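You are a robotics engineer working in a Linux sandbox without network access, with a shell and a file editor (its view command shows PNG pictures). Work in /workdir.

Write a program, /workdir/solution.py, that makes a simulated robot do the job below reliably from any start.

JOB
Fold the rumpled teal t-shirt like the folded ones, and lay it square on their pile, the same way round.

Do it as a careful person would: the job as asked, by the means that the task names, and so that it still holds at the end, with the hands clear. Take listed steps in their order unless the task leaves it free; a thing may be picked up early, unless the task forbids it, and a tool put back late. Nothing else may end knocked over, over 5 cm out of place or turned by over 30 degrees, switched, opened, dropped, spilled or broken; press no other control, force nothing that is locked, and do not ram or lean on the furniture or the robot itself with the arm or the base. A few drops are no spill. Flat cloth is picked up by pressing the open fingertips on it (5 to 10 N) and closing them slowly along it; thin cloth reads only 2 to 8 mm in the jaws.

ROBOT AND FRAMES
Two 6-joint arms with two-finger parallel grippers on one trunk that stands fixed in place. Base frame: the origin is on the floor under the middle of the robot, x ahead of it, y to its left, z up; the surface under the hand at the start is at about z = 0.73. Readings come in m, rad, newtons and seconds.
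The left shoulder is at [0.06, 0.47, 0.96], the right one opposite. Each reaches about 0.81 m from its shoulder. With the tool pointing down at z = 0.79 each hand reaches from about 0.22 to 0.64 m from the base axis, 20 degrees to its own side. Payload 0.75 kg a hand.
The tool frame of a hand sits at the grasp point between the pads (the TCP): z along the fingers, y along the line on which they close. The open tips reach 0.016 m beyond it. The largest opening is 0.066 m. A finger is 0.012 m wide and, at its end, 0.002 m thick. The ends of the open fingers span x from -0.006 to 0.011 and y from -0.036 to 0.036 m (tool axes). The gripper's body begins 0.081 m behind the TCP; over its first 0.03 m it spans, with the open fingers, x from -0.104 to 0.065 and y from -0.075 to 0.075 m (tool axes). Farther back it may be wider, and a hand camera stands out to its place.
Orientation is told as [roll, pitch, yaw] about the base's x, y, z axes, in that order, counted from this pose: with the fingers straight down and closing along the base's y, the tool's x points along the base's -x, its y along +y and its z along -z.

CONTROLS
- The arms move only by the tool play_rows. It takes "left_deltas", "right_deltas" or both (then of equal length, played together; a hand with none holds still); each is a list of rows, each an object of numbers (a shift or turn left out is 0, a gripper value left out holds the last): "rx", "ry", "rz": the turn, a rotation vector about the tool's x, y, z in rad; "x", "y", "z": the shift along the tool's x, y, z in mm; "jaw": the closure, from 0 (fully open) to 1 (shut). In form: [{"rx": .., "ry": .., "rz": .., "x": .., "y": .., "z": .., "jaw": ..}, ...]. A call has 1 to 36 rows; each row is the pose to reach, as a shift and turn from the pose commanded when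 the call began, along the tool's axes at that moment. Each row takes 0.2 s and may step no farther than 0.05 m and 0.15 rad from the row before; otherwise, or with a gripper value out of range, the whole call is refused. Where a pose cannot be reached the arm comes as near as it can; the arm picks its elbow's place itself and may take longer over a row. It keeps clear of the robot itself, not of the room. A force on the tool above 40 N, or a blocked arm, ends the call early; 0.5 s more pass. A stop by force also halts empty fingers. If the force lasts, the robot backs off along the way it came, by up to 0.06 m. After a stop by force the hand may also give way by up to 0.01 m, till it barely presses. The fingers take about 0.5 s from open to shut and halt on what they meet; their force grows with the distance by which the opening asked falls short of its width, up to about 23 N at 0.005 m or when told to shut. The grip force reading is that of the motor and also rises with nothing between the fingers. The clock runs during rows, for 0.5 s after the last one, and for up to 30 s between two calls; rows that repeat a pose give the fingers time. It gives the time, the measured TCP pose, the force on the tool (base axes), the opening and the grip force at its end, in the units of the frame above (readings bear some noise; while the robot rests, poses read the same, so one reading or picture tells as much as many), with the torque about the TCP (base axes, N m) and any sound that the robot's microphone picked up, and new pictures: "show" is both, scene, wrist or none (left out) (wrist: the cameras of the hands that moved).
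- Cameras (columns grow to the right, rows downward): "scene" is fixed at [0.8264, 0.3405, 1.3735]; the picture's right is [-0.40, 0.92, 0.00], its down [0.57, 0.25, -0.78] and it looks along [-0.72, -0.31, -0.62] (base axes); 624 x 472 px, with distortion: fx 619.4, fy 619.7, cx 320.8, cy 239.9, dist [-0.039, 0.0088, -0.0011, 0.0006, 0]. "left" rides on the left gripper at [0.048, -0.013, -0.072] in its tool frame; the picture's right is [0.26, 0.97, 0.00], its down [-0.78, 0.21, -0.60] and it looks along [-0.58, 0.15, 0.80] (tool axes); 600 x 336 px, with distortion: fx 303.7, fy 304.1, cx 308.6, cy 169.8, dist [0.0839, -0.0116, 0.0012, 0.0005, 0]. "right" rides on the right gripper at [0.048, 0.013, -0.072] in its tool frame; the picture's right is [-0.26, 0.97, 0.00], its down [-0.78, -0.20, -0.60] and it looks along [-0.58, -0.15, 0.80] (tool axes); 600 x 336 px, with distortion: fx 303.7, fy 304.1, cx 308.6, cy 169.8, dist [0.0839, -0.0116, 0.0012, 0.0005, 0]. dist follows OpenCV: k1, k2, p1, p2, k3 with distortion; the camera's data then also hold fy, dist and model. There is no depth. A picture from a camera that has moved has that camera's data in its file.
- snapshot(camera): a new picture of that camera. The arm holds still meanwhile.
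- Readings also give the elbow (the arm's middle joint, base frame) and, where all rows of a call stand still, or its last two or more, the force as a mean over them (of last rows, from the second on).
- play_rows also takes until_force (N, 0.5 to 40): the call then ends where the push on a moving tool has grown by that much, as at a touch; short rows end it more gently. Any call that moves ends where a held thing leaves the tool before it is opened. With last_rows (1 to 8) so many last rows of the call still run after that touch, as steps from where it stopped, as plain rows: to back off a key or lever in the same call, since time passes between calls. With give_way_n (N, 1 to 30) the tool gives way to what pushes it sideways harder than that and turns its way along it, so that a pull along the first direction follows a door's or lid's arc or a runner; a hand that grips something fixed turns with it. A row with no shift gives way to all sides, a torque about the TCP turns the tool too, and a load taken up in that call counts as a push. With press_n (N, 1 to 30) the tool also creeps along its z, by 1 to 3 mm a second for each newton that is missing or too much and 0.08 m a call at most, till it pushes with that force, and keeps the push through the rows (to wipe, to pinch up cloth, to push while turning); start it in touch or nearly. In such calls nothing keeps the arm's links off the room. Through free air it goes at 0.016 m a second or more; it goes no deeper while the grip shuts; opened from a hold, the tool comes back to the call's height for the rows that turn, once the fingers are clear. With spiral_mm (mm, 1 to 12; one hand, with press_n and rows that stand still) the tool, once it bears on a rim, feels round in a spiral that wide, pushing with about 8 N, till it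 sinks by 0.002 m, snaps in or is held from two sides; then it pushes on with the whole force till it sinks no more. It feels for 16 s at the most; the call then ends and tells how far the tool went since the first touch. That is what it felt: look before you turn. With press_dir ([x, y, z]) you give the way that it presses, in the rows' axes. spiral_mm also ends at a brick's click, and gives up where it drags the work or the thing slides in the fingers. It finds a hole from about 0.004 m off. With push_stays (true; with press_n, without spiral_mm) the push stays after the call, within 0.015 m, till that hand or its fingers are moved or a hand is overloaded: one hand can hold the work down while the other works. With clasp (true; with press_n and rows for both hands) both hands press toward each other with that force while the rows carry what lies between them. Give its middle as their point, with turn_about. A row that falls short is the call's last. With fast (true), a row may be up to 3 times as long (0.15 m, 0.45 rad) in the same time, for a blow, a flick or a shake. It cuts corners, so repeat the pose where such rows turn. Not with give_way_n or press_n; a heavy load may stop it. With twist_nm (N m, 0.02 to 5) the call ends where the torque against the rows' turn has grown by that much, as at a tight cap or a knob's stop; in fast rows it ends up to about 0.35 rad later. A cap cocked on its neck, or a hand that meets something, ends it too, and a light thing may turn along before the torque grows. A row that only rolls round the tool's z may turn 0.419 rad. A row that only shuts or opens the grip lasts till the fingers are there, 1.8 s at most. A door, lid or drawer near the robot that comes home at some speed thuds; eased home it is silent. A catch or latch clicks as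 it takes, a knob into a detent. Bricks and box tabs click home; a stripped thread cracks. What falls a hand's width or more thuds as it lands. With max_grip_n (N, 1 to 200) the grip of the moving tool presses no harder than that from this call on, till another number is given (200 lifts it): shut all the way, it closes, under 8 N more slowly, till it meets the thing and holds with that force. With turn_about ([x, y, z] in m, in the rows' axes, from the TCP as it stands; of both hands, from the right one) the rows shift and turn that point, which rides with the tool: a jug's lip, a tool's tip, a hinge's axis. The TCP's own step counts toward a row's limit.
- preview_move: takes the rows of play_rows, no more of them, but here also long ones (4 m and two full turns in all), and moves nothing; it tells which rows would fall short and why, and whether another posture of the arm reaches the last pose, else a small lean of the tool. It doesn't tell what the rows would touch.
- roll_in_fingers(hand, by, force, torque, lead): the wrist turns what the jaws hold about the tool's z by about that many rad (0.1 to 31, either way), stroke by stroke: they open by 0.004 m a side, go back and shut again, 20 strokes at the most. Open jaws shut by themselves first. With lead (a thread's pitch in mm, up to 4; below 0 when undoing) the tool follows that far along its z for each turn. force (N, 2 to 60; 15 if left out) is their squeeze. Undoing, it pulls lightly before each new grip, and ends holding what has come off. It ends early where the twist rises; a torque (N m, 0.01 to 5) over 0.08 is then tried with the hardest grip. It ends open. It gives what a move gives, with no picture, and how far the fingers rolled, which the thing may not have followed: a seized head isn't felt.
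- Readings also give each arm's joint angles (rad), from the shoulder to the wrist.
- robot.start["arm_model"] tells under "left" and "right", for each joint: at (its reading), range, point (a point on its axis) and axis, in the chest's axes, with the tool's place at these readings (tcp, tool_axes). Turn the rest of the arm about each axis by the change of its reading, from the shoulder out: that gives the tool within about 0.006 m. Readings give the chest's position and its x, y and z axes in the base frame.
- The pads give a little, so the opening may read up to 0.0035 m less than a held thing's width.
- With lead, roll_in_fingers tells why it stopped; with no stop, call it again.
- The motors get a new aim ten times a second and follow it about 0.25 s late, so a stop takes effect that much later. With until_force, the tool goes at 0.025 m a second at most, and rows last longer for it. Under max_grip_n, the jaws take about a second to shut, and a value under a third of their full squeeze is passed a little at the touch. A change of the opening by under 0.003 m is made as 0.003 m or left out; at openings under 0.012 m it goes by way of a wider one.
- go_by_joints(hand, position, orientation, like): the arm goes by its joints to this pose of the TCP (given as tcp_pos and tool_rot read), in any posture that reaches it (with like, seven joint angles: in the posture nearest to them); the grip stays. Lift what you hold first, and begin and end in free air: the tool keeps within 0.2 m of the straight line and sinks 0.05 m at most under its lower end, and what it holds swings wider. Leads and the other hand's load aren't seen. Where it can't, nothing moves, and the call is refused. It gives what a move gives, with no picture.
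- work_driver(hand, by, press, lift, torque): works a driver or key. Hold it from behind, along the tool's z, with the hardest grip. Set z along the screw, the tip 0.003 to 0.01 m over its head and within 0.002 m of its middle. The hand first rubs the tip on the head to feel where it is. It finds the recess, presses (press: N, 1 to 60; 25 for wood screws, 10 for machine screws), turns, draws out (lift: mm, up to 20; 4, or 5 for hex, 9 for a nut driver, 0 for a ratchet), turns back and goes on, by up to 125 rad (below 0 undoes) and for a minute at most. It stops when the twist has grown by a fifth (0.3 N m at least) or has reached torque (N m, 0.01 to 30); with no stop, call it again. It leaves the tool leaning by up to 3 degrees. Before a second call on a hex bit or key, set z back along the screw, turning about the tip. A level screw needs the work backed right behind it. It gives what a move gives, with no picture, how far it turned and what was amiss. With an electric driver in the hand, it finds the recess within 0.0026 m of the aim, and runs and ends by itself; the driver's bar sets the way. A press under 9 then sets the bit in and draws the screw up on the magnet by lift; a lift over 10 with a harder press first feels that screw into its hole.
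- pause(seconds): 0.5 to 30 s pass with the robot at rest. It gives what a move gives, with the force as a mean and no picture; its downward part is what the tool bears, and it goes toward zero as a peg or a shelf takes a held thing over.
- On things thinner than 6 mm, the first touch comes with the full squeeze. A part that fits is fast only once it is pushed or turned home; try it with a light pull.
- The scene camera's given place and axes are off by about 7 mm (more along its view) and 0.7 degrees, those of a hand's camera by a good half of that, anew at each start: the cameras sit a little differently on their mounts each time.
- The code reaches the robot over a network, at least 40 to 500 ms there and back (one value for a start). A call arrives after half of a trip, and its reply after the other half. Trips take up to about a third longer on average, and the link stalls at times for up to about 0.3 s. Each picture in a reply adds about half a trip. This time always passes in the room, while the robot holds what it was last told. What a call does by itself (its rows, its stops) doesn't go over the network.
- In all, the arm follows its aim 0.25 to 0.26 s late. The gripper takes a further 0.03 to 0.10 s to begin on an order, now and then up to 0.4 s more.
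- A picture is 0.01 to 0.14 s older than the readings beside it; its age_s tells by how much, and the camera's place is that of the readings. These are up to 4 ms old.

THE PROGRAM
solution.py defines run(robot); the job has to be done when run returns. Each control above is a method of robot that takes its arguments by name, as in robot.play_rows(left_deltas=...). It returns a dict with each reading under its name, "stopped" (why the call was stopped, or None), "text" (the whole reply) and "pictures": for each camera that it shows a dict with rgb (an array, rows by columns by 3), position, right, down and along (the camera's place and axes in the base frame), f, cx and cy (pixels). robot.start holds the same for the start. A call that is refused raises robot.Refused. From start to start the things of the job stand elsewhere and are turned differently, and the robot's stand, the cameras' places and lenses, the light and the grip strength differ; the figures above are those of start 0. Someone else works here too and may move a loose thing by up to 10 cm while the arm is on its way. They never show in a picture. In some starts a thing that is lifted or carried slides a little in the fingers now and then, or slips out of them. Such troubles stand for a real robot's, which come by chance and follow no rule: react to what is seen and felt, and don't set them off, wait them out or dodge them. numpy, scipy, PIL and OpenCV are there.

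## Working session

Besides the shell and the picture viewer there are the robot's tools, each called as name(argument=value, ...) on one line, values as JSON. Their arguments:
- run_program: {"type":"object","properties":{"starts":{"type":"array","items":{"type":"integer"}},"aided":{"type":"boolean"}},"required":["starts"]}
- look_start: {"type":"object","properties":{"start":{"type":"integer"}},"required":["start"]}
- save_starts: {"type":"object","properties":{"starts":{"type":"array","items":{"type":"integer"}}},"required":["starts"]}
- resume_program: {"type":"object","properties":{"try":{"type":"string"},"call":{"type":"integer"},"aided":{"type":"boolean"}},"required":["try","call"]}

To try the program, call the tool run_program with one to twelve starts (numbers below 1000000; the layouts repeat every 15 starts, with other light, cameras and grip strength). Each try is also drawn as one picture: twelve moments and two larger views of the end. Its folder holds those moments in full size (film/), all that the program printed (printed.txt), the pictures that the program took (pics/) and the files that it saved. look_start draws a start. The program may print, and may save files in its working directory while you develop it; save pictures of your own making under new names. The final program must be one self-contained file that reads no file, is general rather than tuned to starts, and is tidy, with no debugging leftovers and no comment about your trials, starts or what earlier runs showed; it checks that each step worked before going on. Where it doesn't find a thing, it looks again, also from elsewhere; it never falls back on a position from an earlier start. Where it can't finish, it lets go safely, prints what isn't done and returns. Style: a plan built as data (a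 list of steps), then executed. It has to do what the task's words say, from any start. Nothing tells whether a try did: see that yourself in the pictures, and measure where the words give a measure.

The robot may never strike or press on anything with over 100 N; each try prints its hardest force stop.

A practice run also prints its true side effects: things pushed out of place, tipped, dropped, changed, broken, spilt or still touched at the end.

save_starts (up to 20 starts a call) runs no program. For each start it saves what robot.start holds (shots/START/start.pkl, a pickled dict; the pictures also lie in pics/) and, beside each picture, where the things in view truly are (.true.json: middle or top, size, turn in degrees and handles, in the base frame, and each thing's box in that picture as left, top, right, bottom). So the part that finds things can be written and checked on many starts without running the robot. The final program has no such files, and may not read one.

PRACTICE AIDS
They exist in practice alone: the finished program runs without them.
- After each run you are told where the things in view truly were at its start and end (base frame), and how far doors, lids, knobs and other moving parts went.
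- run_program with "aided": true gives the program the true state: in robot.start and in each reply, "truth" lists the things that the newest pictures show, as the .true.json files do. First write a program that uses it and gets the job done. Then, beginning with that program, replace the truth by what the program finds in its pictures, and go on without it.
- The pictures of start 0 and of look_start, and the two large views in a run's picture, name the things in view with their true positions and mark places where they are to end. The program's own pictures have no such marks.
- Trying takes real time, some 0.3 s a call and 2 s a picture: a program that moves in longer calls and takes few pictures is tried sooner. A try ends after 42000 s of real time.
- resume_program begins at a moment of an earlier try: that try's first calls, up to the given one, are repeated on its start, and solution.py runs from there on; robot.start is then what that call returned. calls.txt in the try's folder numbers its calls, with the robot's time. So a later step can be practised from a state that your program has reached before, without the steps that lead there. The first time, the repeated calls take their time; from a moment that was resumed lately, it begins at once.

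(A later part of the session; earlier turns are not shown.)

View /workdir/viz/a.png

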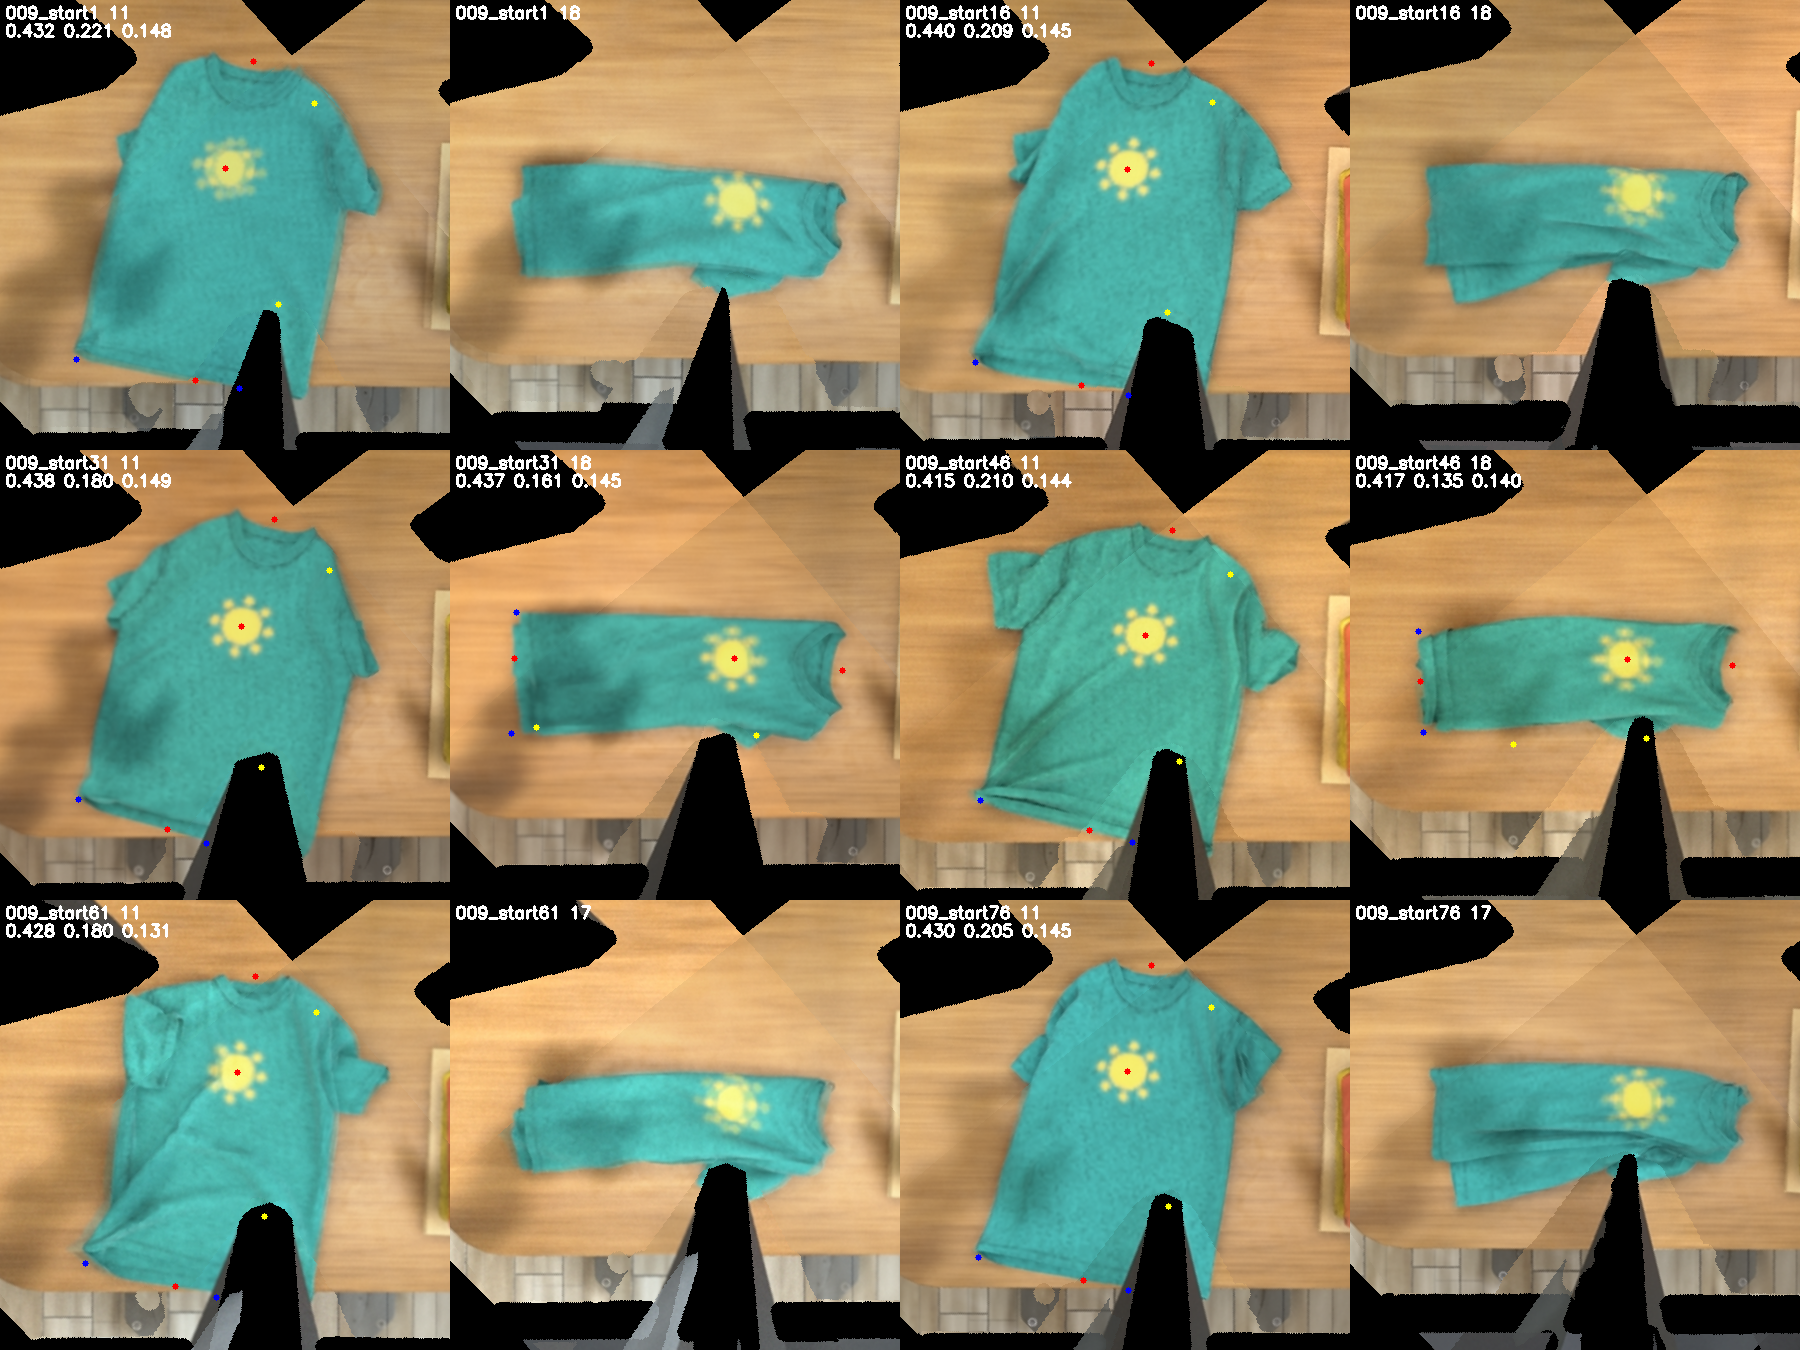

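```bash
cd /workdir; ls; ls src dev runs; cat src/p1_arm.py
```

```text
dev
mont.py
pics
runs
shots
solution.py
src
start0
viz
dev:
base0.py
base1.py
c1.py
c2.py
c3.py
cal0.py
cal1.py
cal2.py
e1.py
e2.py
e3.py
e4.py
e5.py
e6.py
e7.py
err_31.pkl
err_46.pkl
f0.py
f1.py
f2.py
f3.py
fake.py
fake_truth.py
mk.sh
sheet.py
t1.py
t10.py
t2.py
t3.py
t4.py
t5.py
t6.py
t7.py
t8.py
t9.py
vis0.py

runs:
002_start1
003_start1
004_start1
005_start0
005_start10
005_start11
005_start12
005_start13
005_start14
005_start2
005_start3
005_start4
005_start5
005_start7
005_start8
006_start17
006_start2
006_start32
006_start47
006_start62
006_start77
007_start17
007_start2
007_start32
007_start47
007_start62
007_start77
008_start17
008_start2
008_start32
008_start47
008_start62
008_start79
009_start1
009_start16
009_start31
009_start46
009_start61
009_start76
010_start1
010_start16
010_start31
010_start46

src:
p1_arm.py
p2_view.py
p3_find.py
"""Fold the teal t-shirt like the ones on the pile and lay it square on top of them.

The arms are first calibrated against the grain of the table. The shirt is then shaken out, laid
flat by its hem, both sides are folded under, and it is halved while it is carried to the pile.
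Points on the table are complex numbers x + iy in the base frame; a direction is one of length 1.
"""
from collections import namedtuple

import cv2
import numpy as np
from scipy.optimize import least_squares
from scipy.spatial.transform import Rotation

TABLE_Z = 0.73
UP = np.array([0.0, 0.0, 1.0])


class Setback(Exception):
    """A step did not work out; the plan says where to go on from."""


# ---------------------------------------------------------------- geometry

def at(point, z):
    point = np.asarray(point)
    return np.stack(np.broadcast_arrays(point.real, point.imag, z), -1).astype(float)


def flat(position):
    return position[..., 0] + 1j * position[..., 1]


def unit(vector):
    return vector / np.abs(vector)


def turn(vector):
    return Rotation.from_rotvec(vector).as_matrix()


def turn_between(first, second):
    """The rotation vector, in the axes of `first`, that leads to `second`."""
    return Rotation.from_matrix(first.T @ second).as_rotvec()


def excess(value):
    return np.maximum(value, 0.0) ** 2


FINGERS_DOWN = np.diag([-1.0, 1.0, -1.0])


def tool_axes(yaw, pitch=0.0, roll=0.0):
    """The hand's camera faces `yaw`; the fingers lean ahead by `pitch` and to the left by `roll`."""
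    angles = np.stack(np.broadcast_arrays(yaw, -np.asarray(pitch), roll), -1)
    matrices = Rotation.from_euler("ZYX", angles.reshape(-1, 3)).as_matrix()
    return matrices.reshape(angles.shape[:-1] + (3, 3)) @ FINGERS_DOWN


# ---------------------------------------------------------------- arms

ELBOW = np.array([0.0596, 0.0, 0.3])
UPPER_ARM, ELBOW_OFFSET = np.linalg.norm(ELBOW), np.arctan2(ELBOW[0], ELBOW[2])
FOREARM, HAND, FINGERTIP, JAW_SPAN = 0.3, 0.2, 0.016, 0.066
WRIST_REACH = 0.58
STAND_FRONT, STAND_TOP = 0.17, 0.84
GRIPPER_BODY = np.array([(x, s * y, -0.081) for x, y in ((0.065, 0.03), (0.03, 0.075), (-0.03, 0.075), (-0.104, 0.03))
                         for s in (1, -1)] + [(-0.11, 0.0, -0.12), (0.0, 0.0, -HAND)])
# Expected size of an arm's errors: joint offsets, shift and tilt of its base, shift and turn of its camera.
ERROR_SIZES = np.array([0.01, 0.01, 0.012, 0.04, 0.04, 0.07] + [0.004, 0.004, 0.012, 0.004, 0.004]
                       + [0.004] * 3 + [0.007] * 3)
ARM_ERRORS = 11

Pose = namedtuple("Pose", "position axes")


class Arm:
    """Kinematics of one arm, and the difference between where it reads and where it truly is."""

    def __init__(self, name, side):
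        self.name, self.side = name, side
        self.shoulder = np.array([0.06, 0.47 * side, 0.96])
        self.errors = np.zeros(len(ERROR_SIZES))
        self.opening = JAW_SPAN
        self.read = self.angles = self.width = self.command = self.goal = self.fingers = None

    def take_reading(self, reply):
        axes = Rotation.from_euler("xyz", reply[f"{self.name}_tool_rot"]).as_matrix() @ FINGERS_DOWN
        self.read = Pose(np.array(reply[f"{self.name}_tcp_pos"]), axes)
        self.angles = np.delete(reply[f"{self.name}_joint angles"], 2)
        self.angles[[0, 3, 5]] *= -self.side
        self.width = reply[f"{self.name}_gripper_width"]

    def stay(self):
        """Take the place where the hand has come to rest as the one commanded."""
        self.command, self.goal = self.read, self.pose()

    def links(self, angles):
        """A point on each joint's axis, that axis, and the pose of the tool."""
        position, axes, points, hinges = self.shoulder, np.eye(3), [], []
        for angle, hinge, link in zip(angles, np.eye(3)[[2, 1, 1, 2, 1, 2]],
                                      (0 * UP, ELBOW, FOREARM * UP, 0 * UP, 0 * UP, HAND * UP)):
            points.append(position)
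            hinges.append(axes @ hinge)
            axes = axes @ turn(angle * hinge)
            position = position + axes @ link
        return np.array(points), np.array(hinges), Pose(position, axes)

    def solve(self, position, axes):
        """Joint angles for any number of poses, and the distance of the wrist from the shoulder."""
        wrist = position - HAND * axes[..., 2] - self.shoulder
        distance = np.linalg.norm(wrist, axis=-1)
        swing = np.angle(flat(wrist))
        bend = np.arccos(np.clip((distance ** 2 - UPPER_ARM ** 2 - FOREARM ** 2) / (2 * UPPER_ARM * FOREARM), -1, 1))
        lean = np.arctan2(np.abs(flat(wrist)), wrist[..., 2]) - np.angle(UPPER_ARM + FOREARM * np.exp(1j * bend))
        out = np.exp(1j * swing)
        forearm = np.stack([at(out * np.cos(lean + bend), -np.sin(lean + bend)), at(1j * out, 0.0),
                            at(out * np.sin(lean + bend), np.cos(lean + bend))], -2)
        hand = forearm @ axes
        return np.stack([swing, lean - ELBOW_OFFSET, bend + ELBOW_OFFSET,
                         np.arctan2(hand[..., 1, 2], hand[..., 0, 2]), np.arccos(np.clip(hand[..., 2, 2], -1, 1)),
                         np.arctan2(hand[..., 2, 1], -hand[..., 2, 0])], -1), distance

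    def strain(self, position, axes, floor=TABLE_Z):
        """Grows from 0 as a pose nears the arm's limits or the gripper nears the floor or the stand."""
        angles, distance = self.solve(position, axes)
        body = position[..., None, :] + GRIPPER_BODY @ np.swapaxes(axes, -1, -2)
        off_stand = np.maximum(body[..., 0] - STAND_FRONT, body[..., 2] - STAND_TOP).min(-1)
        return (excess((distance - WRIST_REACH) / 0.015) + excess((angles[..., 1] - 1.12) / 0.07)
                + excess((angles[..., 2] - 2.9) / 0.12) + excess((np.abs(angles[..., 3]) - 2.0) / 0.4)
                + excess((angles[..., 4] - 2.0) / 0.12) + excess((0.45 - angles[..., 4]) / 0.2)
                + excess((np.abs(angles[..., 5]) - 2.8) / 0.15)
                + excess((floor + 0.035 - body[..., 2].min(-1)) / 0.015) + excess((0.025 - off_stand) / 0.015))

    def error_slope(self, angles, point):
        """How each of the errors shifts and turns something that rides on the hand at this point."""
        points, hinges, tool = self.links(angles)
        eye, zero = np.eye(3), np.zeros((3, 3))
        tilt = np.cross(eye[:2], point - at(0.4, TABLE_Z)).T
        return np.block([[np.cross(hinges, point - points).T, eye, tilt, tool.axes, zero],
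                         [hinges.T, zero, eye[:, :2], zero, tool.axes]])

    def corrected(self, pose, angles, sign):
        twist = sign * self.error_slope(angles, pose.position)[:, :ARM_ERRORS] @ self.errors[:ARM_ERRORS]
        return Pose(pose.position + twist[:3], turn(twist[3:]) @ pose.axes)

    def pose(self):
        """Where the tool truly is."""
        return self.corrected(self.read, self.angles, 1)

    def aim(self, pose):
        """The pose to command so that the tool truly comes to this one."""
        return self.corrected(pose, self.solve(*pose)[0], -1)


# ---------------------------------------------------------------- motion

ROW_SHIFT, ROW_TURN, ROWS_PER_CALL = 0.045, 0.135, 36
CLEAR_HEIGHT = 0.88

# Where the hands go next ({arm: Pose}), how wide they open on the way, and in how many rows at least.
Way = namedtuple("Way", "poses opening rows", defaults=(None, 1))


def rows_needed(first, second):
    return max(np.linalg.norm(second.position - first.position) / ROW_SHIFT,
               np.linalg.norm(turn_between(first.axes, second.axes)) / ROW_TURN)


def straight(arm, start, end, share):
    return Pose(start.position + share * (end.position - start.position),
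                start.axes @ turn(share * turn_between(start.axes, end.axes)))


def by_joints(arm, start, end, share):
    """Between two poses in free air; the hand does not dip on the way."""
    first, last = arm.solve(*start)[0], arm.solve(*end)[0]
    position, axes = arm.links(first + share * (last - first))[2]
    lowest = min(start.position[2] + share * (end.position[2] - start.position[2]), 1.0)
    return Pose(position + max(lowest - position[2], 0.0) * UP, axes)


class Body:
    """Moves both arms through true poses and keeps their readings."""

    def __init__(self, robot):
        self.robot = robot
        self.arms = self.left, self.right = Arm("left", 1), Arm("right", -1)
        self.reply = robot.start
        for arm in self.arms:
            arm.take_reading(robot.start)
            arm.stay()

    def move(self, *ways, between=straight, show=None, **options):
        """Go through the ways; returns why the robot stopped early, or None."""
        arms = [arm for arm in self.arms if any(arm in way.poses for way in ways)]
        paths = {arm: [(arm.goal, arm.opening)] for arm in arms}
        for way in ways:
            ends = {arm: (paths[arm][-1][0], way.poses.get(arm) or paths[arm][-1][0]) for arm in arms}
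            samples = [[between(arm, *ends[arm], k / 8) for k in range(9)] for arm in arms]
            count = max(way.rows, int(np.ceil(8 * max(rows_needed(*pair) for poses in samples
                                                      for pair in zip(poses, poses[1:])))))
            for arm in arms:
                before = paths[arm][-1][1]
                after = way.opening if way.opening is not None and arm in way.poses else before
                paths[arm] += [(between(arm, *ends[arm], k / count), before + (after - before) * k / count)
                               for k in range(1, count + 1)]
        return self.play({arm: path[1:] for arm, path in paths.items()}, show, **options)

    def play(self, paths, show=None, **options):
        length = len(next(iter(paths.values())))
        for first in range(0, length, ROWS_PER_CALL):
            call = dict(options)
            if show and first + ROWS_PER_CALL >= length:
                call["show"] = show
            for arm, path in paths.items():
                call[f"{arm.name}_deltas"] = self.rows(arm, path[first:first + ROWS_PER_CALL], options.get("fast"))
            self.reply = self.robot.play_rows(**call)
            for arm in self.arms:
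                arm.take_reading(self.reply)
            for arm in paths:
                if self.reply["stopped"] or any(key.startswith(f"{arm.name} hand out") for key in self.reply):
                    arm.stay()
            if self.reply["stopped"]:
                return self.reply["stopped"]
        return None

    @staticmethod
    def rows(arm, path, fast):
        origin, rows = arm.command, []
        longest = 3.25 if fast else 1.08
        for arm.goal, arm.opening in path:
            aim = arm.aim(arm.goal)
            arm.command = straight(arm, arm.command, aim, longest / max(rows_needed(arm.command, aim), longest))
            numbers = [*1000 * origin.axes.T @ (arm.command.position - origin.position),
                       *turn_between(origin.axes, arm.command.axes), np.clip(1 - arm.opening / JAW_SPAN, 0, 1)]
            rows.append(dict(zip(("x", "y", "z", "rx", "ry", "rz", "jaw"), map(float, numbers))))
        return rows

    def views(self):
        """The hand cameras' pictures of the last reply."""
        pictures = self.reply.get("pictures") or {}
        return [View(arm, pictures[arm.name]) for arm in self.arms if arm.name in pictures]
```

```bash
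cd /workdir; cat src/p2_view.py
```

```text
# ---------------------------------------------------------------- pictures

def blur(image, sigma):
    return cv2.GaussianBlur(np.asarray(image, np.float32), (0, 0), sigma)


def morph(mask, operation, radius):
    disc = cv2.getStructuringElement(cv2.MORPH_ELLIPSE, (2 * radius + 1,) * 2)
    return cv2.morphologyEx(mask.astype(np.uint8), operation, disc) > 0


def outline_of(mask):
    """The pixels round the largest patch of a mask, or None."""
    contours = cv2.findContours(mask.astype(np.uint8), cv2.RETR_EXTERNAL, cv2.CHAIN_APPROX_NONE)[0]
    return max(contours, key=cv2.contourArea) if contours else None


def filled(contour, shape):
    mask = np.zeros(shape, np.uint8)
    return mask > 0 if contour is None else cv2.drawContours(mask, [contour], 0, 1, -1) > 0


class Grid:
    """A regular grid over a horizontal plane: rows run along x, columns along y."""

    def __init__(self, low, high, cell):
        self.low, self.cell = low, cell
        self.points = np.arange(low.real, high.real, cell)[:, None] + 1j * np.arange(low.imag, high.imag, cell)
        self.shape = self.points.shape

    def place_of(self, contour):
        return self.low + self.cell * (contour[:, 0, 1] + 1j * contour[:, 0, 0])

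    def sample(self, image, points):
        """The image's values at these points, interpolated."""
        index = (np.asarray(points) - self.low) / self.cell
        row, column = np.clip(index.real, 0, self.shape[0] - 1.001), np.clip(index.imag, 0, self.shape[1] - 1.001)
        i, j, u, v = row.astype(int), column.astype(int), row % 1, column % 1
        return ((1 - u) * ((1 - v) * image[i, j] + v * image[i, j + 1])
                + u * ((1 - v) * image[i + 1, j] + v * image[i + 1, j + 1]))

    def depth(self, mask):
        """How far each cell lies inside the mask; negative outside."""
        inner, outer = (cv2.distanceTransform(part.astype(np.uint8), cv2.DIST_L2, 5) for part in (mask, ~mask))
        return self.cell * np.where(mask, inner - 0.5, 0.5 - outer)


class View:
    """A hand camera's picture, the kinds of surface in it, and the camera's true place."""

    def __init__(self, arm, picture):
        self.arm, self.rgb = arm, picture["rgb"]
        self.lens = np.array([[picture["f"], 0, picture["cx"]], [0, picture["fy"], picture["cy"]], [0, 0, 1]])
        self.distortion = np.asarray(picture["dist"], float)
        self.read = Pose(np.asarray(picture["position"], float),
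                         np.stack([picture["right"], picture["down"], picture["along"]], 1))
        self.mount = Pose(arm.read.axes.T @ (self.read.position - arm.read.position), arm.read.axes.T @ self.read.axes)
        self.slope = arm.error_slope(arm.angles, self.read.position)
        self.twist = self.slope @ arm.errors
        red, green, blue = np.moveaxis(blur(self.rgb, 0.8) + 4, -1, 0)
        redness, blueness = np.log(red / green), np.log(blue / green)
        self.blueness = blueness
        self.shade = np.log(self.rgb.sum(-1, dtype=np.float32) + 10)
        self.teal = (redness < -0.22) & (blueness < 0.3 * -redness) & (green > 45)
        self.light = (red + green + blue) / np.percentile(red + green + blue, 85)
        self.hidden = morph(morph(~self.teal & (self.light < 0.42), cv2.MORPH_OPEN, 3), cv2.MORPH_DILATE, 4)
        if arm.fingers is not None and arm.width > JAW_SPAN - 0.004:
            self.hidden |= arm.fingers
        self.wood = (blueness < -0.24) & (blueness > -0.8) & (np.abs(redness + 0.6 * blueness) < 0.13)
        self.yellow = (blueness < -0.15) & (redness > -0.22) & (redness < 0.02 - 0.15 * blueness)
        self.orange = (redness > 0.33) & (redness > -1.3 * blueness) & (blueness < -0.05)

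    def camera(self):
        return Pose(self.read.position + self.twist[:3], turn(self.twist[3:]) @ self.read.axes)

    def pixels_of(self, positions):
        origin, axes = self.camera()
        ray = (positions - origin) @ axes
        x, y = (ray[..., k] / np.maximum(ray[..., 2], 1e-3) for k in (0, 1))
        k1, k2, p1, p2, k3 = self.distortion
        r = np.minimum(x * x + y * y, 2.5)
        gain = 1 + r * (k1 + r * (k2 + r * k3))
        bent = np.stack([x * gain + 2 * p1 * x * y + p2 * (r + 2 * x * x),
                         y * gain + 2 * p2 * x * y + p1 * (r + 2 * y * y)], -1)
        return np.where((r < 2.5)[..., None], bent * self.lens.diagonal()[:2] + self.lens[:2, 2], -9).astype(np.float32)

    def chart(self, grid, z, *images):
        """Where the plane at this height is in sight, then each image as it lies on that plane."""
        pixels = self.pixels_of(at(grid.points, z))
        layers = [cv2.remap(np.asarray(image, np.float32), pixels, None, cv2.INTER_LINEAR)
                  for image in (~self.hidden, *images)]
        return [layers[0] > 0.99] + layers[1:]

    def footprint(self, points):
        """The length of table that one pixel covers at these points."""
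        origin = self.camera().position
        height = origin[2] - TABLE_Z
        return (np.abs(points - flat(origin)) ** 2 + height ** 2) / (height * self.lens[0, 0])

    def drift(self, points):
        """How these charted points of the table move as the camera shifts and turns."""
        ray = at(points, TABLE_Z) - self.camera().position
        moves = [axis + 0 * ray for axis in np.eye(3)] + [np.cross(axis, ray) for axis in np.eye(3)]
        return np.stack([move[:, :2] - ray[:, :2] * move[:, 2:] / ray[:, 2:] for move in moves], -1)

    def rays_to(self, points):
        origin, axes = self.camera()
        return (at(points, TABLE_Z) - origin) @ axes

    def points_of(self, rays):
        origin, axes = self.camera()
        rays = rays @ axes.T
        return flat(origin + rays * (TABLE_Z - origin[2]) / rays[:, 2:])


def mask_fingers(arm, views):
    """The open fingers are what is dark in nearly every picture of a hand's camera."""
    own = [view for view in views if view.arm is arm]
    dark = np.percentile([view.light for view in own], 70, axis=0) < 0.6
    arm.fingers = morph(morph(dark, cv2.MORPH_OPEN, 3), cv2.MORPH_DILATE, 4)
    for view in own:
        view.hidden |= arm.fingers


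# ---------------------------------------------------------------- calibration

GRAIN_GRID = Grid(0.14 - 0.6j, 0.955 + 0.455j, 0.002)
PATCH = 24

# Patches of the table in one view: their numbers, the rays to them, and how sharply each is fixed.
Ties = namedtuple("Ties", "view patches rays weights")


def grain(view):
    """The table's fine texture, charted and of even contrast, and where it is known."""
    bare = morph(morph(view.wood, cv2.MORPH_CLOSE, 2), cv2.MORPH_ERODE, 5)
    seen, shade, bare = view.chart(GRAIN_GRID, TABLE_Z, view.shade, bare)
    known = (seen & (bare > 0.99) & (view.footprint(GRAIN_GRID.points) < 0.005)).astype(np.float32)

    def mean(image, sigma):
        return blur(image * known, sigma) / (blur(known, sigma) + 1e-3)

    detail = mean(shade, 0.8) - mean(shade, 4)
    return np.clip(detail / np.sqrt(mean(detail ** 2, 8) + 1e-6), -2, 2) * known, known


def search_grain(view, pattern, covered):
    """Shift and turn a view on the table to where its grain best fits the pattern."""
    texture, known = grain(view)
    middle = np.argwhere(known).mean(0)
    spectra = [np.fft.rfft2(image) for image in (pattern, covered)]
    fits = []
    for degrees in np.arange(-10.5, 10.6, 1.5):
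        warp = cv2.getRotationMatrix2D(tuple(middle[::-1]), degrees, 1)
        match, overlap = (np.roll(np.fft.irfft2(spectrum * np.fft.rfft2(cv2.warpAffine(image, warp, known.shape[::-1])).conj(),
                                                known.shape), (35, 35), (0, 1))[:71, :71]
                          for spectrum, image in zip(spectra, (texture, known)))
        score = match / np.sqrt(np.abs(overlap) + 1000)
        fits.append((score.max(), np.radians(degrees), np.unravel_index(score.argmax(), score.shape)))
    _, angle, (rows, columns) = max(fits)
    pivot = GRAIN_GRID.low + GRAIN_GRID.cell * complex(*middle)
    shift = (flat(view.camera().position) - pivot) * (np.exp(1j * angle) - 1)
    view.twist = view.twist + np.r_[at(shift + GRAIN_GRID.cell * complex(rows - 35, columns - 35), 0.0), angle * UP]


def tie_grain(view, pattern, covered, scales):
    """Settle a view on the pattern, coarse to fine; None where the two do not agree."""
    for scale in scales:
        texture, known = grain(view)
        texture, wanted = blur(texture, scale), blur(pattern, scale)
        shared = morph(known * covered, cv2.MORPH_ERODE, 2)
        if shared.sum() < 2000:
            return None
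        gradient = np.stack(np.gradient((texture + wanted) / 2, GRAIN_GRID.cell), -1)[shared]
        slope = np.einsum("ni,nia->na", gradient, view.drift(GRAIN_GRID.points[shared]))
        misfit = (texture - wanted)[shared]
        trust = 1 / (1 + 2 * misfit ** 2)
        damping = np.diag([3e5] * 3 + [3e4] * 3)
        view.twist = view.twist + 1.5 * np.linalg.solve(slope.T * trust @ slope + damping, slope.T * trust @ misfit)
    if np.corrcoef(texture[shared], wanted[shared])[0, 1] < 0.6:
        return None
    cells = np.argwhere(shared) // PATCH
    patches, index = np.unique(cells[:, 0] * 100 + cells[:, 1], return_inverse=True)
    weights = np.zeros((len(patches), 2, 2))
    np.add.at(weights, index, gradient[:, :, None] * gradient[:, None, :] * trust[:, None, None] / 30)
    middles = GRAIN_GRID.low + GRAIN_GRID.cell * PATCH * (patches // 100 + 1j * (patches % 100) + 0.5 + 0.5j)
    return Ties(view, patches, view.rays_to(middles), weights)


def fit_errors(arms, ties):
    """Find the errors of the arms with which all views put each patch in the same place.

    Returns the views that agree with the result.
    """
    patches, size = np.unique(np.concatenate([tie.patches for tie in ties])), len(ERROR_SIZES)
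    prior = np.diag(np.tile(ERROR_SIZES, len(arms)) ** -2.0)
    trust = np.ones(len(ties))
    for _ in range(20):
        errors = np.concatenate([arm.errors for arm in arms])
        terms, total = [], np.zeros((len(patches), 2, 2)) + np.eye(2)
        mean_place, mean_slope = np.zeros((len(patches), 2)), np.zeros((len(patches), 2, len(errors)))
        for tie, share in zip(ties, trust):
            view, index = tie.view, np.searchsorted(patches, tie.patches)
            view.twist = view.slope @ view.arm.errors
            points = view.points_of(tie.rays)
            place, slope = at(points, 0.0)[:, :2], np.zeros((len(points), 2, len(errors)))
            first = size * arms.index(view.arm)
            slope[..., first:first + size] = view.drift(points) @ view.slope
            weights = share * (tie.weights + 1e4 * np.eye(2))
            total[index] += weights
            mean_place[index] += np.einsum("nij,nj->ni", weights, place)
            mean_slope[index] += weights @ slope
            terms.append((index, place, slope, weights))
        total -= np.eye(2)
        mean_place, mean_slope = np.linalg.solve(total, mean_place[..., None])[..., 0], np.linalg.solve(total, mean_slope)
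        normal, pull, misfits = prior.copy(), prior @ errors, []
        for index, place, slope, weights in terms:
            miss, slope = place - mean_place[index], slope - mean_slope[index]
            normal += np.einsum("nia,nib->ab", slope, weights @ slope)
            pull += np.einsum("nia,nij,nj->a", slope, weights, miss)
            misfits.append(np.sqrt(np.mean(miss ** 2)))
        for arm, part in zip(arms, np.split(errors - np.linalg.solve(normal, pull), len(arms))):
            arm.errors = part
        trust = 1 / (1 + (np.array(misfits) / max(1.5 * np.median(misfits), 0.001)) ** 2) ** 2
    return [tie.view for tie, misfit in zip(ties, misfits) if misfit < 0.004]


def calibrate(arms, views):
    """Set the arms' errors from overlapping views of the table; returns the views that bear them out."""
    areas = {view: grain(view)[1].sum() for view in views}
    views = sorted((view for view in views if areas[view] > 3000), key=areas.get, reverse=True)
    if len(views) < 4:
        return []
    total, count = grain(views[0])
    ties = {views[0]: None}
    for view in views[1:] * 2:
        if view not in ties:
            view.twist = view.slope @ view.arm.errors
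            pattern = total / np.sqrt(np.maximum(count * (count + 1) / 2, 1))
            search_grain(view, pattern, (count > 0).astype(np.float32))
            if tie_grain(view, pattern, count > 0, (2, 1.5, 1.2, 1, 0.7, 0.7)):
                ties[view] = grain(view)
                total, count = total + ties[view][0], count + ties[view][1]
    agreeing = list(ties)
    for _ in range(3):
        charts = {view: grain(view) for view in agreeing}
        total, count = (sum(chart[k] for chart in charts.values()) for k in (0, 1))
        found = []
        for view in views:
            texture, known = charts.get(view, (0, 0))
            found.append(tie_grain(view, (total - texture) / np.maximum(count - known, 1), count > known, (1.2, 0.8, 0.7)))
        found = [tie for tie in found if tie]
        if len(found) < 4:
            return []
        agreeing = fit_errors(arms, found)
        for view in views:
            view.twist = view.slope @ view.arm.errors
        if len(agreeing) < 4:
            return []
    return agreeing
```

```bash
cd /workdir; cat src/p3_find.py
```

```text
# ---------------------------------------------------------------- finding things

ROOM_GRID = Grid(0.05 - 0.9j, 1.2 + 0.7j, 0.004)
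CLOTH_GRID = Grid(0.08 - 0.7j, 1.0 + 0.6j, 0.002)
CLOTH_Z = TABLE_Z + 0.005

# The small t-shirt as it lies flat.
HEM_WIDTH, SHIRT_LENGTH, NECK_TO_PRINT = 0.32, 0.42, 0.145

# A folded shirt: its middle, the direction of its collar, its size and the height of its top.
Folded = namedtuple("Folded", "middle collar width length top")


def mosaic(views, grid, z, *kinds):
    """Blend of the views' layers on a plane, the nearest and steepest counting most; and the views per cell."""
    total, weights, count = 0, 0, 0
    for view in views:
        seen, *layers = view.chart(grid, z, *(getattr(view, kind) for kind in kinds))
        weight = seen * (0.002 / view.footprint(grid.points)) ** 3
        total, weights, count = total + weight * np.array(layers), weights + weight, count + seen
    return (*(total / (weights + 1e-9)), count)


def find_table(views):
    """How far each cell of ROOM_GRID lies inside the table's edge."""
    wood, blueness, count = mosaic(views, ROOM_GRID, TABLE_Z, "wood", "blueness")
    wood = (wood > 0.7) & (count >= 2)
    if wood.sum() < 100:
        return None
    contour = outline_of(morph(wood & (blueness < np.percentile(blueness[wood], 30) + 0.14), cv2.MORPH_OPEN, 6))
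    if contour is None or cv2.contourArea(contour) * ROOM_GRID.cell ** 2 < 0.12:
        return None
    corners = cv2.boxPoints(cv2.minAreaRect(contour)).round().astype(np.int32)
    return ROOM_GRID.depth(filled(corners[:, None], ROOM_GRID.shape))


def spot_pile(views, table):
    """Roughly where the pile's top shirt lies."""
    orange, _ = mosaic(views, ROOM_GRID, TABLE_Z + 0.04, "orange")
    contour = outline_of(morph((orange > 0.5) & (table > -0.08), cv2.MORPH_OPEN, 6))
    if contour is None or cv2.contourArea(contour) * ROOM_GRID.cell ** 2 < 0.01:
        return None
    return ROOM_GRID.points[filled(contour, ROOM_GRID.shape)].mean()


def evenly(points):
    """An outline anticlockwise, smoothed, with a point every 2 mm."""
    if np.sum(points.conj() * np.roll(points, -1)).imag < 0:
        points = points[::-1]
    points = sum(np.roll(points, k) for k in (-1, 0, 1)) / 3
    arc = np.r_[0, np.cumsum(np.abs(np.roll(points, -1) - points))]
    return np.interp(np.arange(0, arc[-1], 0.002), arc, np.r_[points, points[:1]])


def fit_rectangle(points):
    """Middle, long direction, width and length of the box that most of an outline follows."""
    ways = np.exp(1j * np.radians(np.arange(0, 180, 0.5)))
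    local = points * ways.conj()[:, None]
    low, high = (np.percentile([local.real, local.imag], share, axis=2) for share in (8, 92))
    size = high - low
    off = np.minimum(np.abs([local.real, local.imag] - low[..., None]), np.abs([local.real, local.imag] - high[..., None]))
    best = np.argmin(np.where(size[0] >= size[1], np.minimum(off.min(0) ** 2, 0.008 ** 2).sum(1), np.inf))
    return complex(*(low + high)[:, best] / 2) * ways[best], ways[best], size[1, best], size[0, best]


def find_pile(views, near):
    """The pile's top shirt, from views that see it from different sides."""
    grid = Grid(near - 0.22 - 0.22j, near + 0.22 + 0.22j, 0.002)

    def agreement(z):
        charts = [view.chart(grid, z, view.orange) for view in views]
        count, hits = sum(seen for seen, _ in charts), sum(seen * orange for seen, orange in charts)
        return ((hits > count - 0.5) & (count >= 2)).sum() / (((hits > 0.5) & (count >= 2)).sum() + 1)

    z = max(TABLE_Z + np.arange(0.01, 0.12, 0.004), key=agreement)
    orange, shade, count = mosaic(views, grid, z, "orange", "shade")
    mask = morph(orange > 0.6, cv2.MORPH_OPEN, 2)
    contour = outline_of(mask)
    if contour is None or len(contour) < 200 or (grid.sample(count, grid.place_of(contour)) < 1).mean() > 0.03:
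        return None
    outline = evenly(grid.place_of(contour))
    middle, way, width, length = fit_rectangle(outline)
    inside = morph(mask, cv2.MORPH_ERODE, 3)
    lines = np.abs(blur(shade, 0.8) - blur(shade, 2.5))
    local = (grid.points - middle) / way
    ends = [lines[inside & (np.abs(local.imag) < 0.06) & (np.abs(sign * local.real - length / 2 + 0.035) < 0.03)].mean()
            for sign in (1, -1)]
    if not (0.12 < width < length < 0.3 and max(ends) > 1.3 * min(ends)):
        return None
    way = way if ends[0] > ends[1] else -way
    along = ((outline - middle) / way).real
    return Folded(middle + way * (along.max() - length / 2) / 2, way, width, along.max() + length / 2, z + 0.011)


class Cloth:
    """The teal shirt as it lies: its outline, and the print if that shows."""

    def __init__(self, views, z=CLOTH_Z):
        grid = CLOTH_GRID
        teal, yellow, shade, count = mosaic(views, grid, z, "teal", "yellow", "shade")
        body = morph(teal > 0.6, cv2.MORPH_OPEN, 1)
        emblem = (yellow > 0.5) & morph(body, cv2.MORPH_CLOSE, 22)
        contour = outline_of(morph(body | emblem | (teal + yellow > 0.6) & morph(emblem, cv2.MORPH_DILATE, 2),
                                   cv2.MORPH_CLOSE, 1))
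        self.mask = filled(contour, grid.shape)
        self.area = self.mask.sum() * grid.cell ** 2
        self.whole = self.area > 0.008 and (count[morph(self.mask, cv2.MORPH_DILATE, 3)] == 0).sum() < 25
        if self.area == 0:
            return
        self.middle = grid.points[self.mask].mean()
        self.depth = grid.depth(self.mask)
        self.outline = evenly(grid.place_of(contour))
        plain = morph(self.mask & ~morph(emblem, cv2.MORPH_DILATE, 2), cv2.MORPH_ERODE, 2)
        self.creases = plain * (blur(shade * plain, 3) / (blur(plain, 3) + 1e-3)
                                - blur(shade * plain, 0.7) / (blur(plain, 0.7) + 1e-3))
        disc = morph(emblem & self.mask, cv2.MORPH_OPEN, 8)
        self.emblem = grid.points[disc].mean() if disc.sum() * grid.cell ** 2 > 0.0012 else None

    def inside(self, points):
        return CLOTH_GRID.sample(self.depth, points)

    def corners(self, span=15):
        """Indices of the outline's outward corners, and the angles it turns by there."""
        line = self.outline
        bend = np.angle((np.roll(line, -span) - line) / (line - np.roll(line, span)))
        peak = np.max([np.roll(bend, k) for k in range(-span // 2, span // 2 + 1)], 0)
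        found = np.flatnonzero((bend == peak) & (bend > 0.7))
        return found, bend[found]

    def hem(self):
        """The stretch of the outline, corner to corner, that is the hem; None if it does not show."""
        line, best = self.outline, (1.0, None)
        corners, _ = self.corners()
        for first in corners:
            for last in corners:
                edge = np.roll(line, -first)[:(last - first) % len(line) + 1]
                chord = edge[-1] - edge[0]
                if not -0.05 < abs(chord) - HEM_WIDTH < 0.025:
                    continue
                way = unit(chord)
                bow = np.abs(((edge - edge[0]) / way).imag).max()
                behind = edge[0] + chord * np.linspace(0.1, 0.9, 17)[:, None] + 1j * way * np.linspace(0.025, 0.12, 8)
                sides = [np.roll(line, -index)[step * 25] - line[index] for index, step in ((first, -1), (last, 1))]
                skew = max(abs(np.angle(side / (1j * way))) for side in sides)
                stitches = CLOTH_GRID.sample(self.creases, edge[10:-10, None] + 1j * way * np.arange(0.012, 0.03, 0.001))
                doubt = (((abs(chord) - HEM_WIDTH) / 0.06) ** 2 + (bow / 0.04) ** 2 + (skew / 0.9) ** 2
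                         + 5 * (self.inside(behind) < 0).mean() + 0.5 * (stitches.mean(0).max() < 0.012))
                if doubt < best[0]:
                    best = (doubt, edge)
        return best[1]

    def reach(self, points, way, limit=0.4):
        """How far the cloth goes on from each of these points in one direction."""
        steps = np.arange(0, limit, 0.001)
        outside = self.inside(np.asarray(points)[..., None] + np.asarray(way)[..., None] * steps) < 0
        return np.where(outside.any(-1), steps[outside.argmax(-1)], limit)

    def front(self):
        """The shirt's frame where it lies face up from hem to neck, else None."""
        if self.emblem is None:
            return None
        ways = np.exp(1j * np.radians(np.arange(0, 360, 2.0)))[:, None]
        starts = self.emblem + 1j * ways * np.linspace(-0.05, 0.05, 11)
        above, below = self.reach(starts, ways), self.reach(starts, -ways)
        misfit = (np.abs(above - NECK_TO_PRINT).mean(1) + np.abs(below - SHIRT_LENGTH + NECK_TO_PRINT).mean(1)
                  + 3 * below.std(1))
        if misfit.min() > 0.06:
            return None
        way = ways[misfit.argmin(), 0]
        across = np.arange(-0.09, 0.0905, 0.002)
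        top = self.reach(self.emblem + 1j * way * across, way)
        notch, first, last = max((np.mean(np.linspace(top[i], top[j], j - i + 1) - top[i:j + 1]), i, j)
                                 for i in range(len(top)) for j in range(i + 35, min(i + 66, len(top)))
                                 if abs(across[i] + across[j]) < 0.07)
        horns = self.emblem + way * (top[[first, last]] + 1j * across[[first, last]])
        hem = self.emblem - way * np.median(below[misfit.argmin()])
        if notch < 0.003 or abs(abs(horns.mean() - hem) - SHIRT_LENGTH) > 0.025:
            return None
        return Front(self, horns.mean(), hem)


class Front:
    """A shirt lying face up. Its frame has the hem at 0, x toward the neck and y to the left."""

    def __init__(self, cloth, neck, hem):
        self.cloth, self.neck = cloth, neck
        rows = np.array([0.025, 0.035, 0.045, 0.055])
        way = unit(neck - hem)
        left, right = (np.median(cloth.reach(hem + way * rows, sign * 1j * way)) for sign in (1, -1))
        self.hem_span = (hem - 1j * way * right, hem + 1j * way * left)
        self.hem_width = left + right
        self.set_hem(hem)

    def set_hem(self, point):
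        self.hem, self.way, self.length = point, unit(self.neck - point), abs(self.neck - point)

    def place(self, local):
        return self.hem + self.way * local

    def sides(self, side):
        """How far the cloth reaches to one side of the middle line, from the hem up to the shoulder."""
        return self.cloth.reach(self.place(np.linspace(0.03, self.length - 0.05, 35)), side * 1j * self.way)

    def ends(self, offset, inset=0.02):
        """The points just inside hem and shoulder on a line beside the middle."""
        starts = self.place(np.array([0.1, self.length - 0.1]) + 1j * offset)
        ways = np.array([-self.way, self.way])
        return starts + ways * (np.minimum(self.cloth.reach(starts, ways), [0.12, 0.095]) - inset)
```

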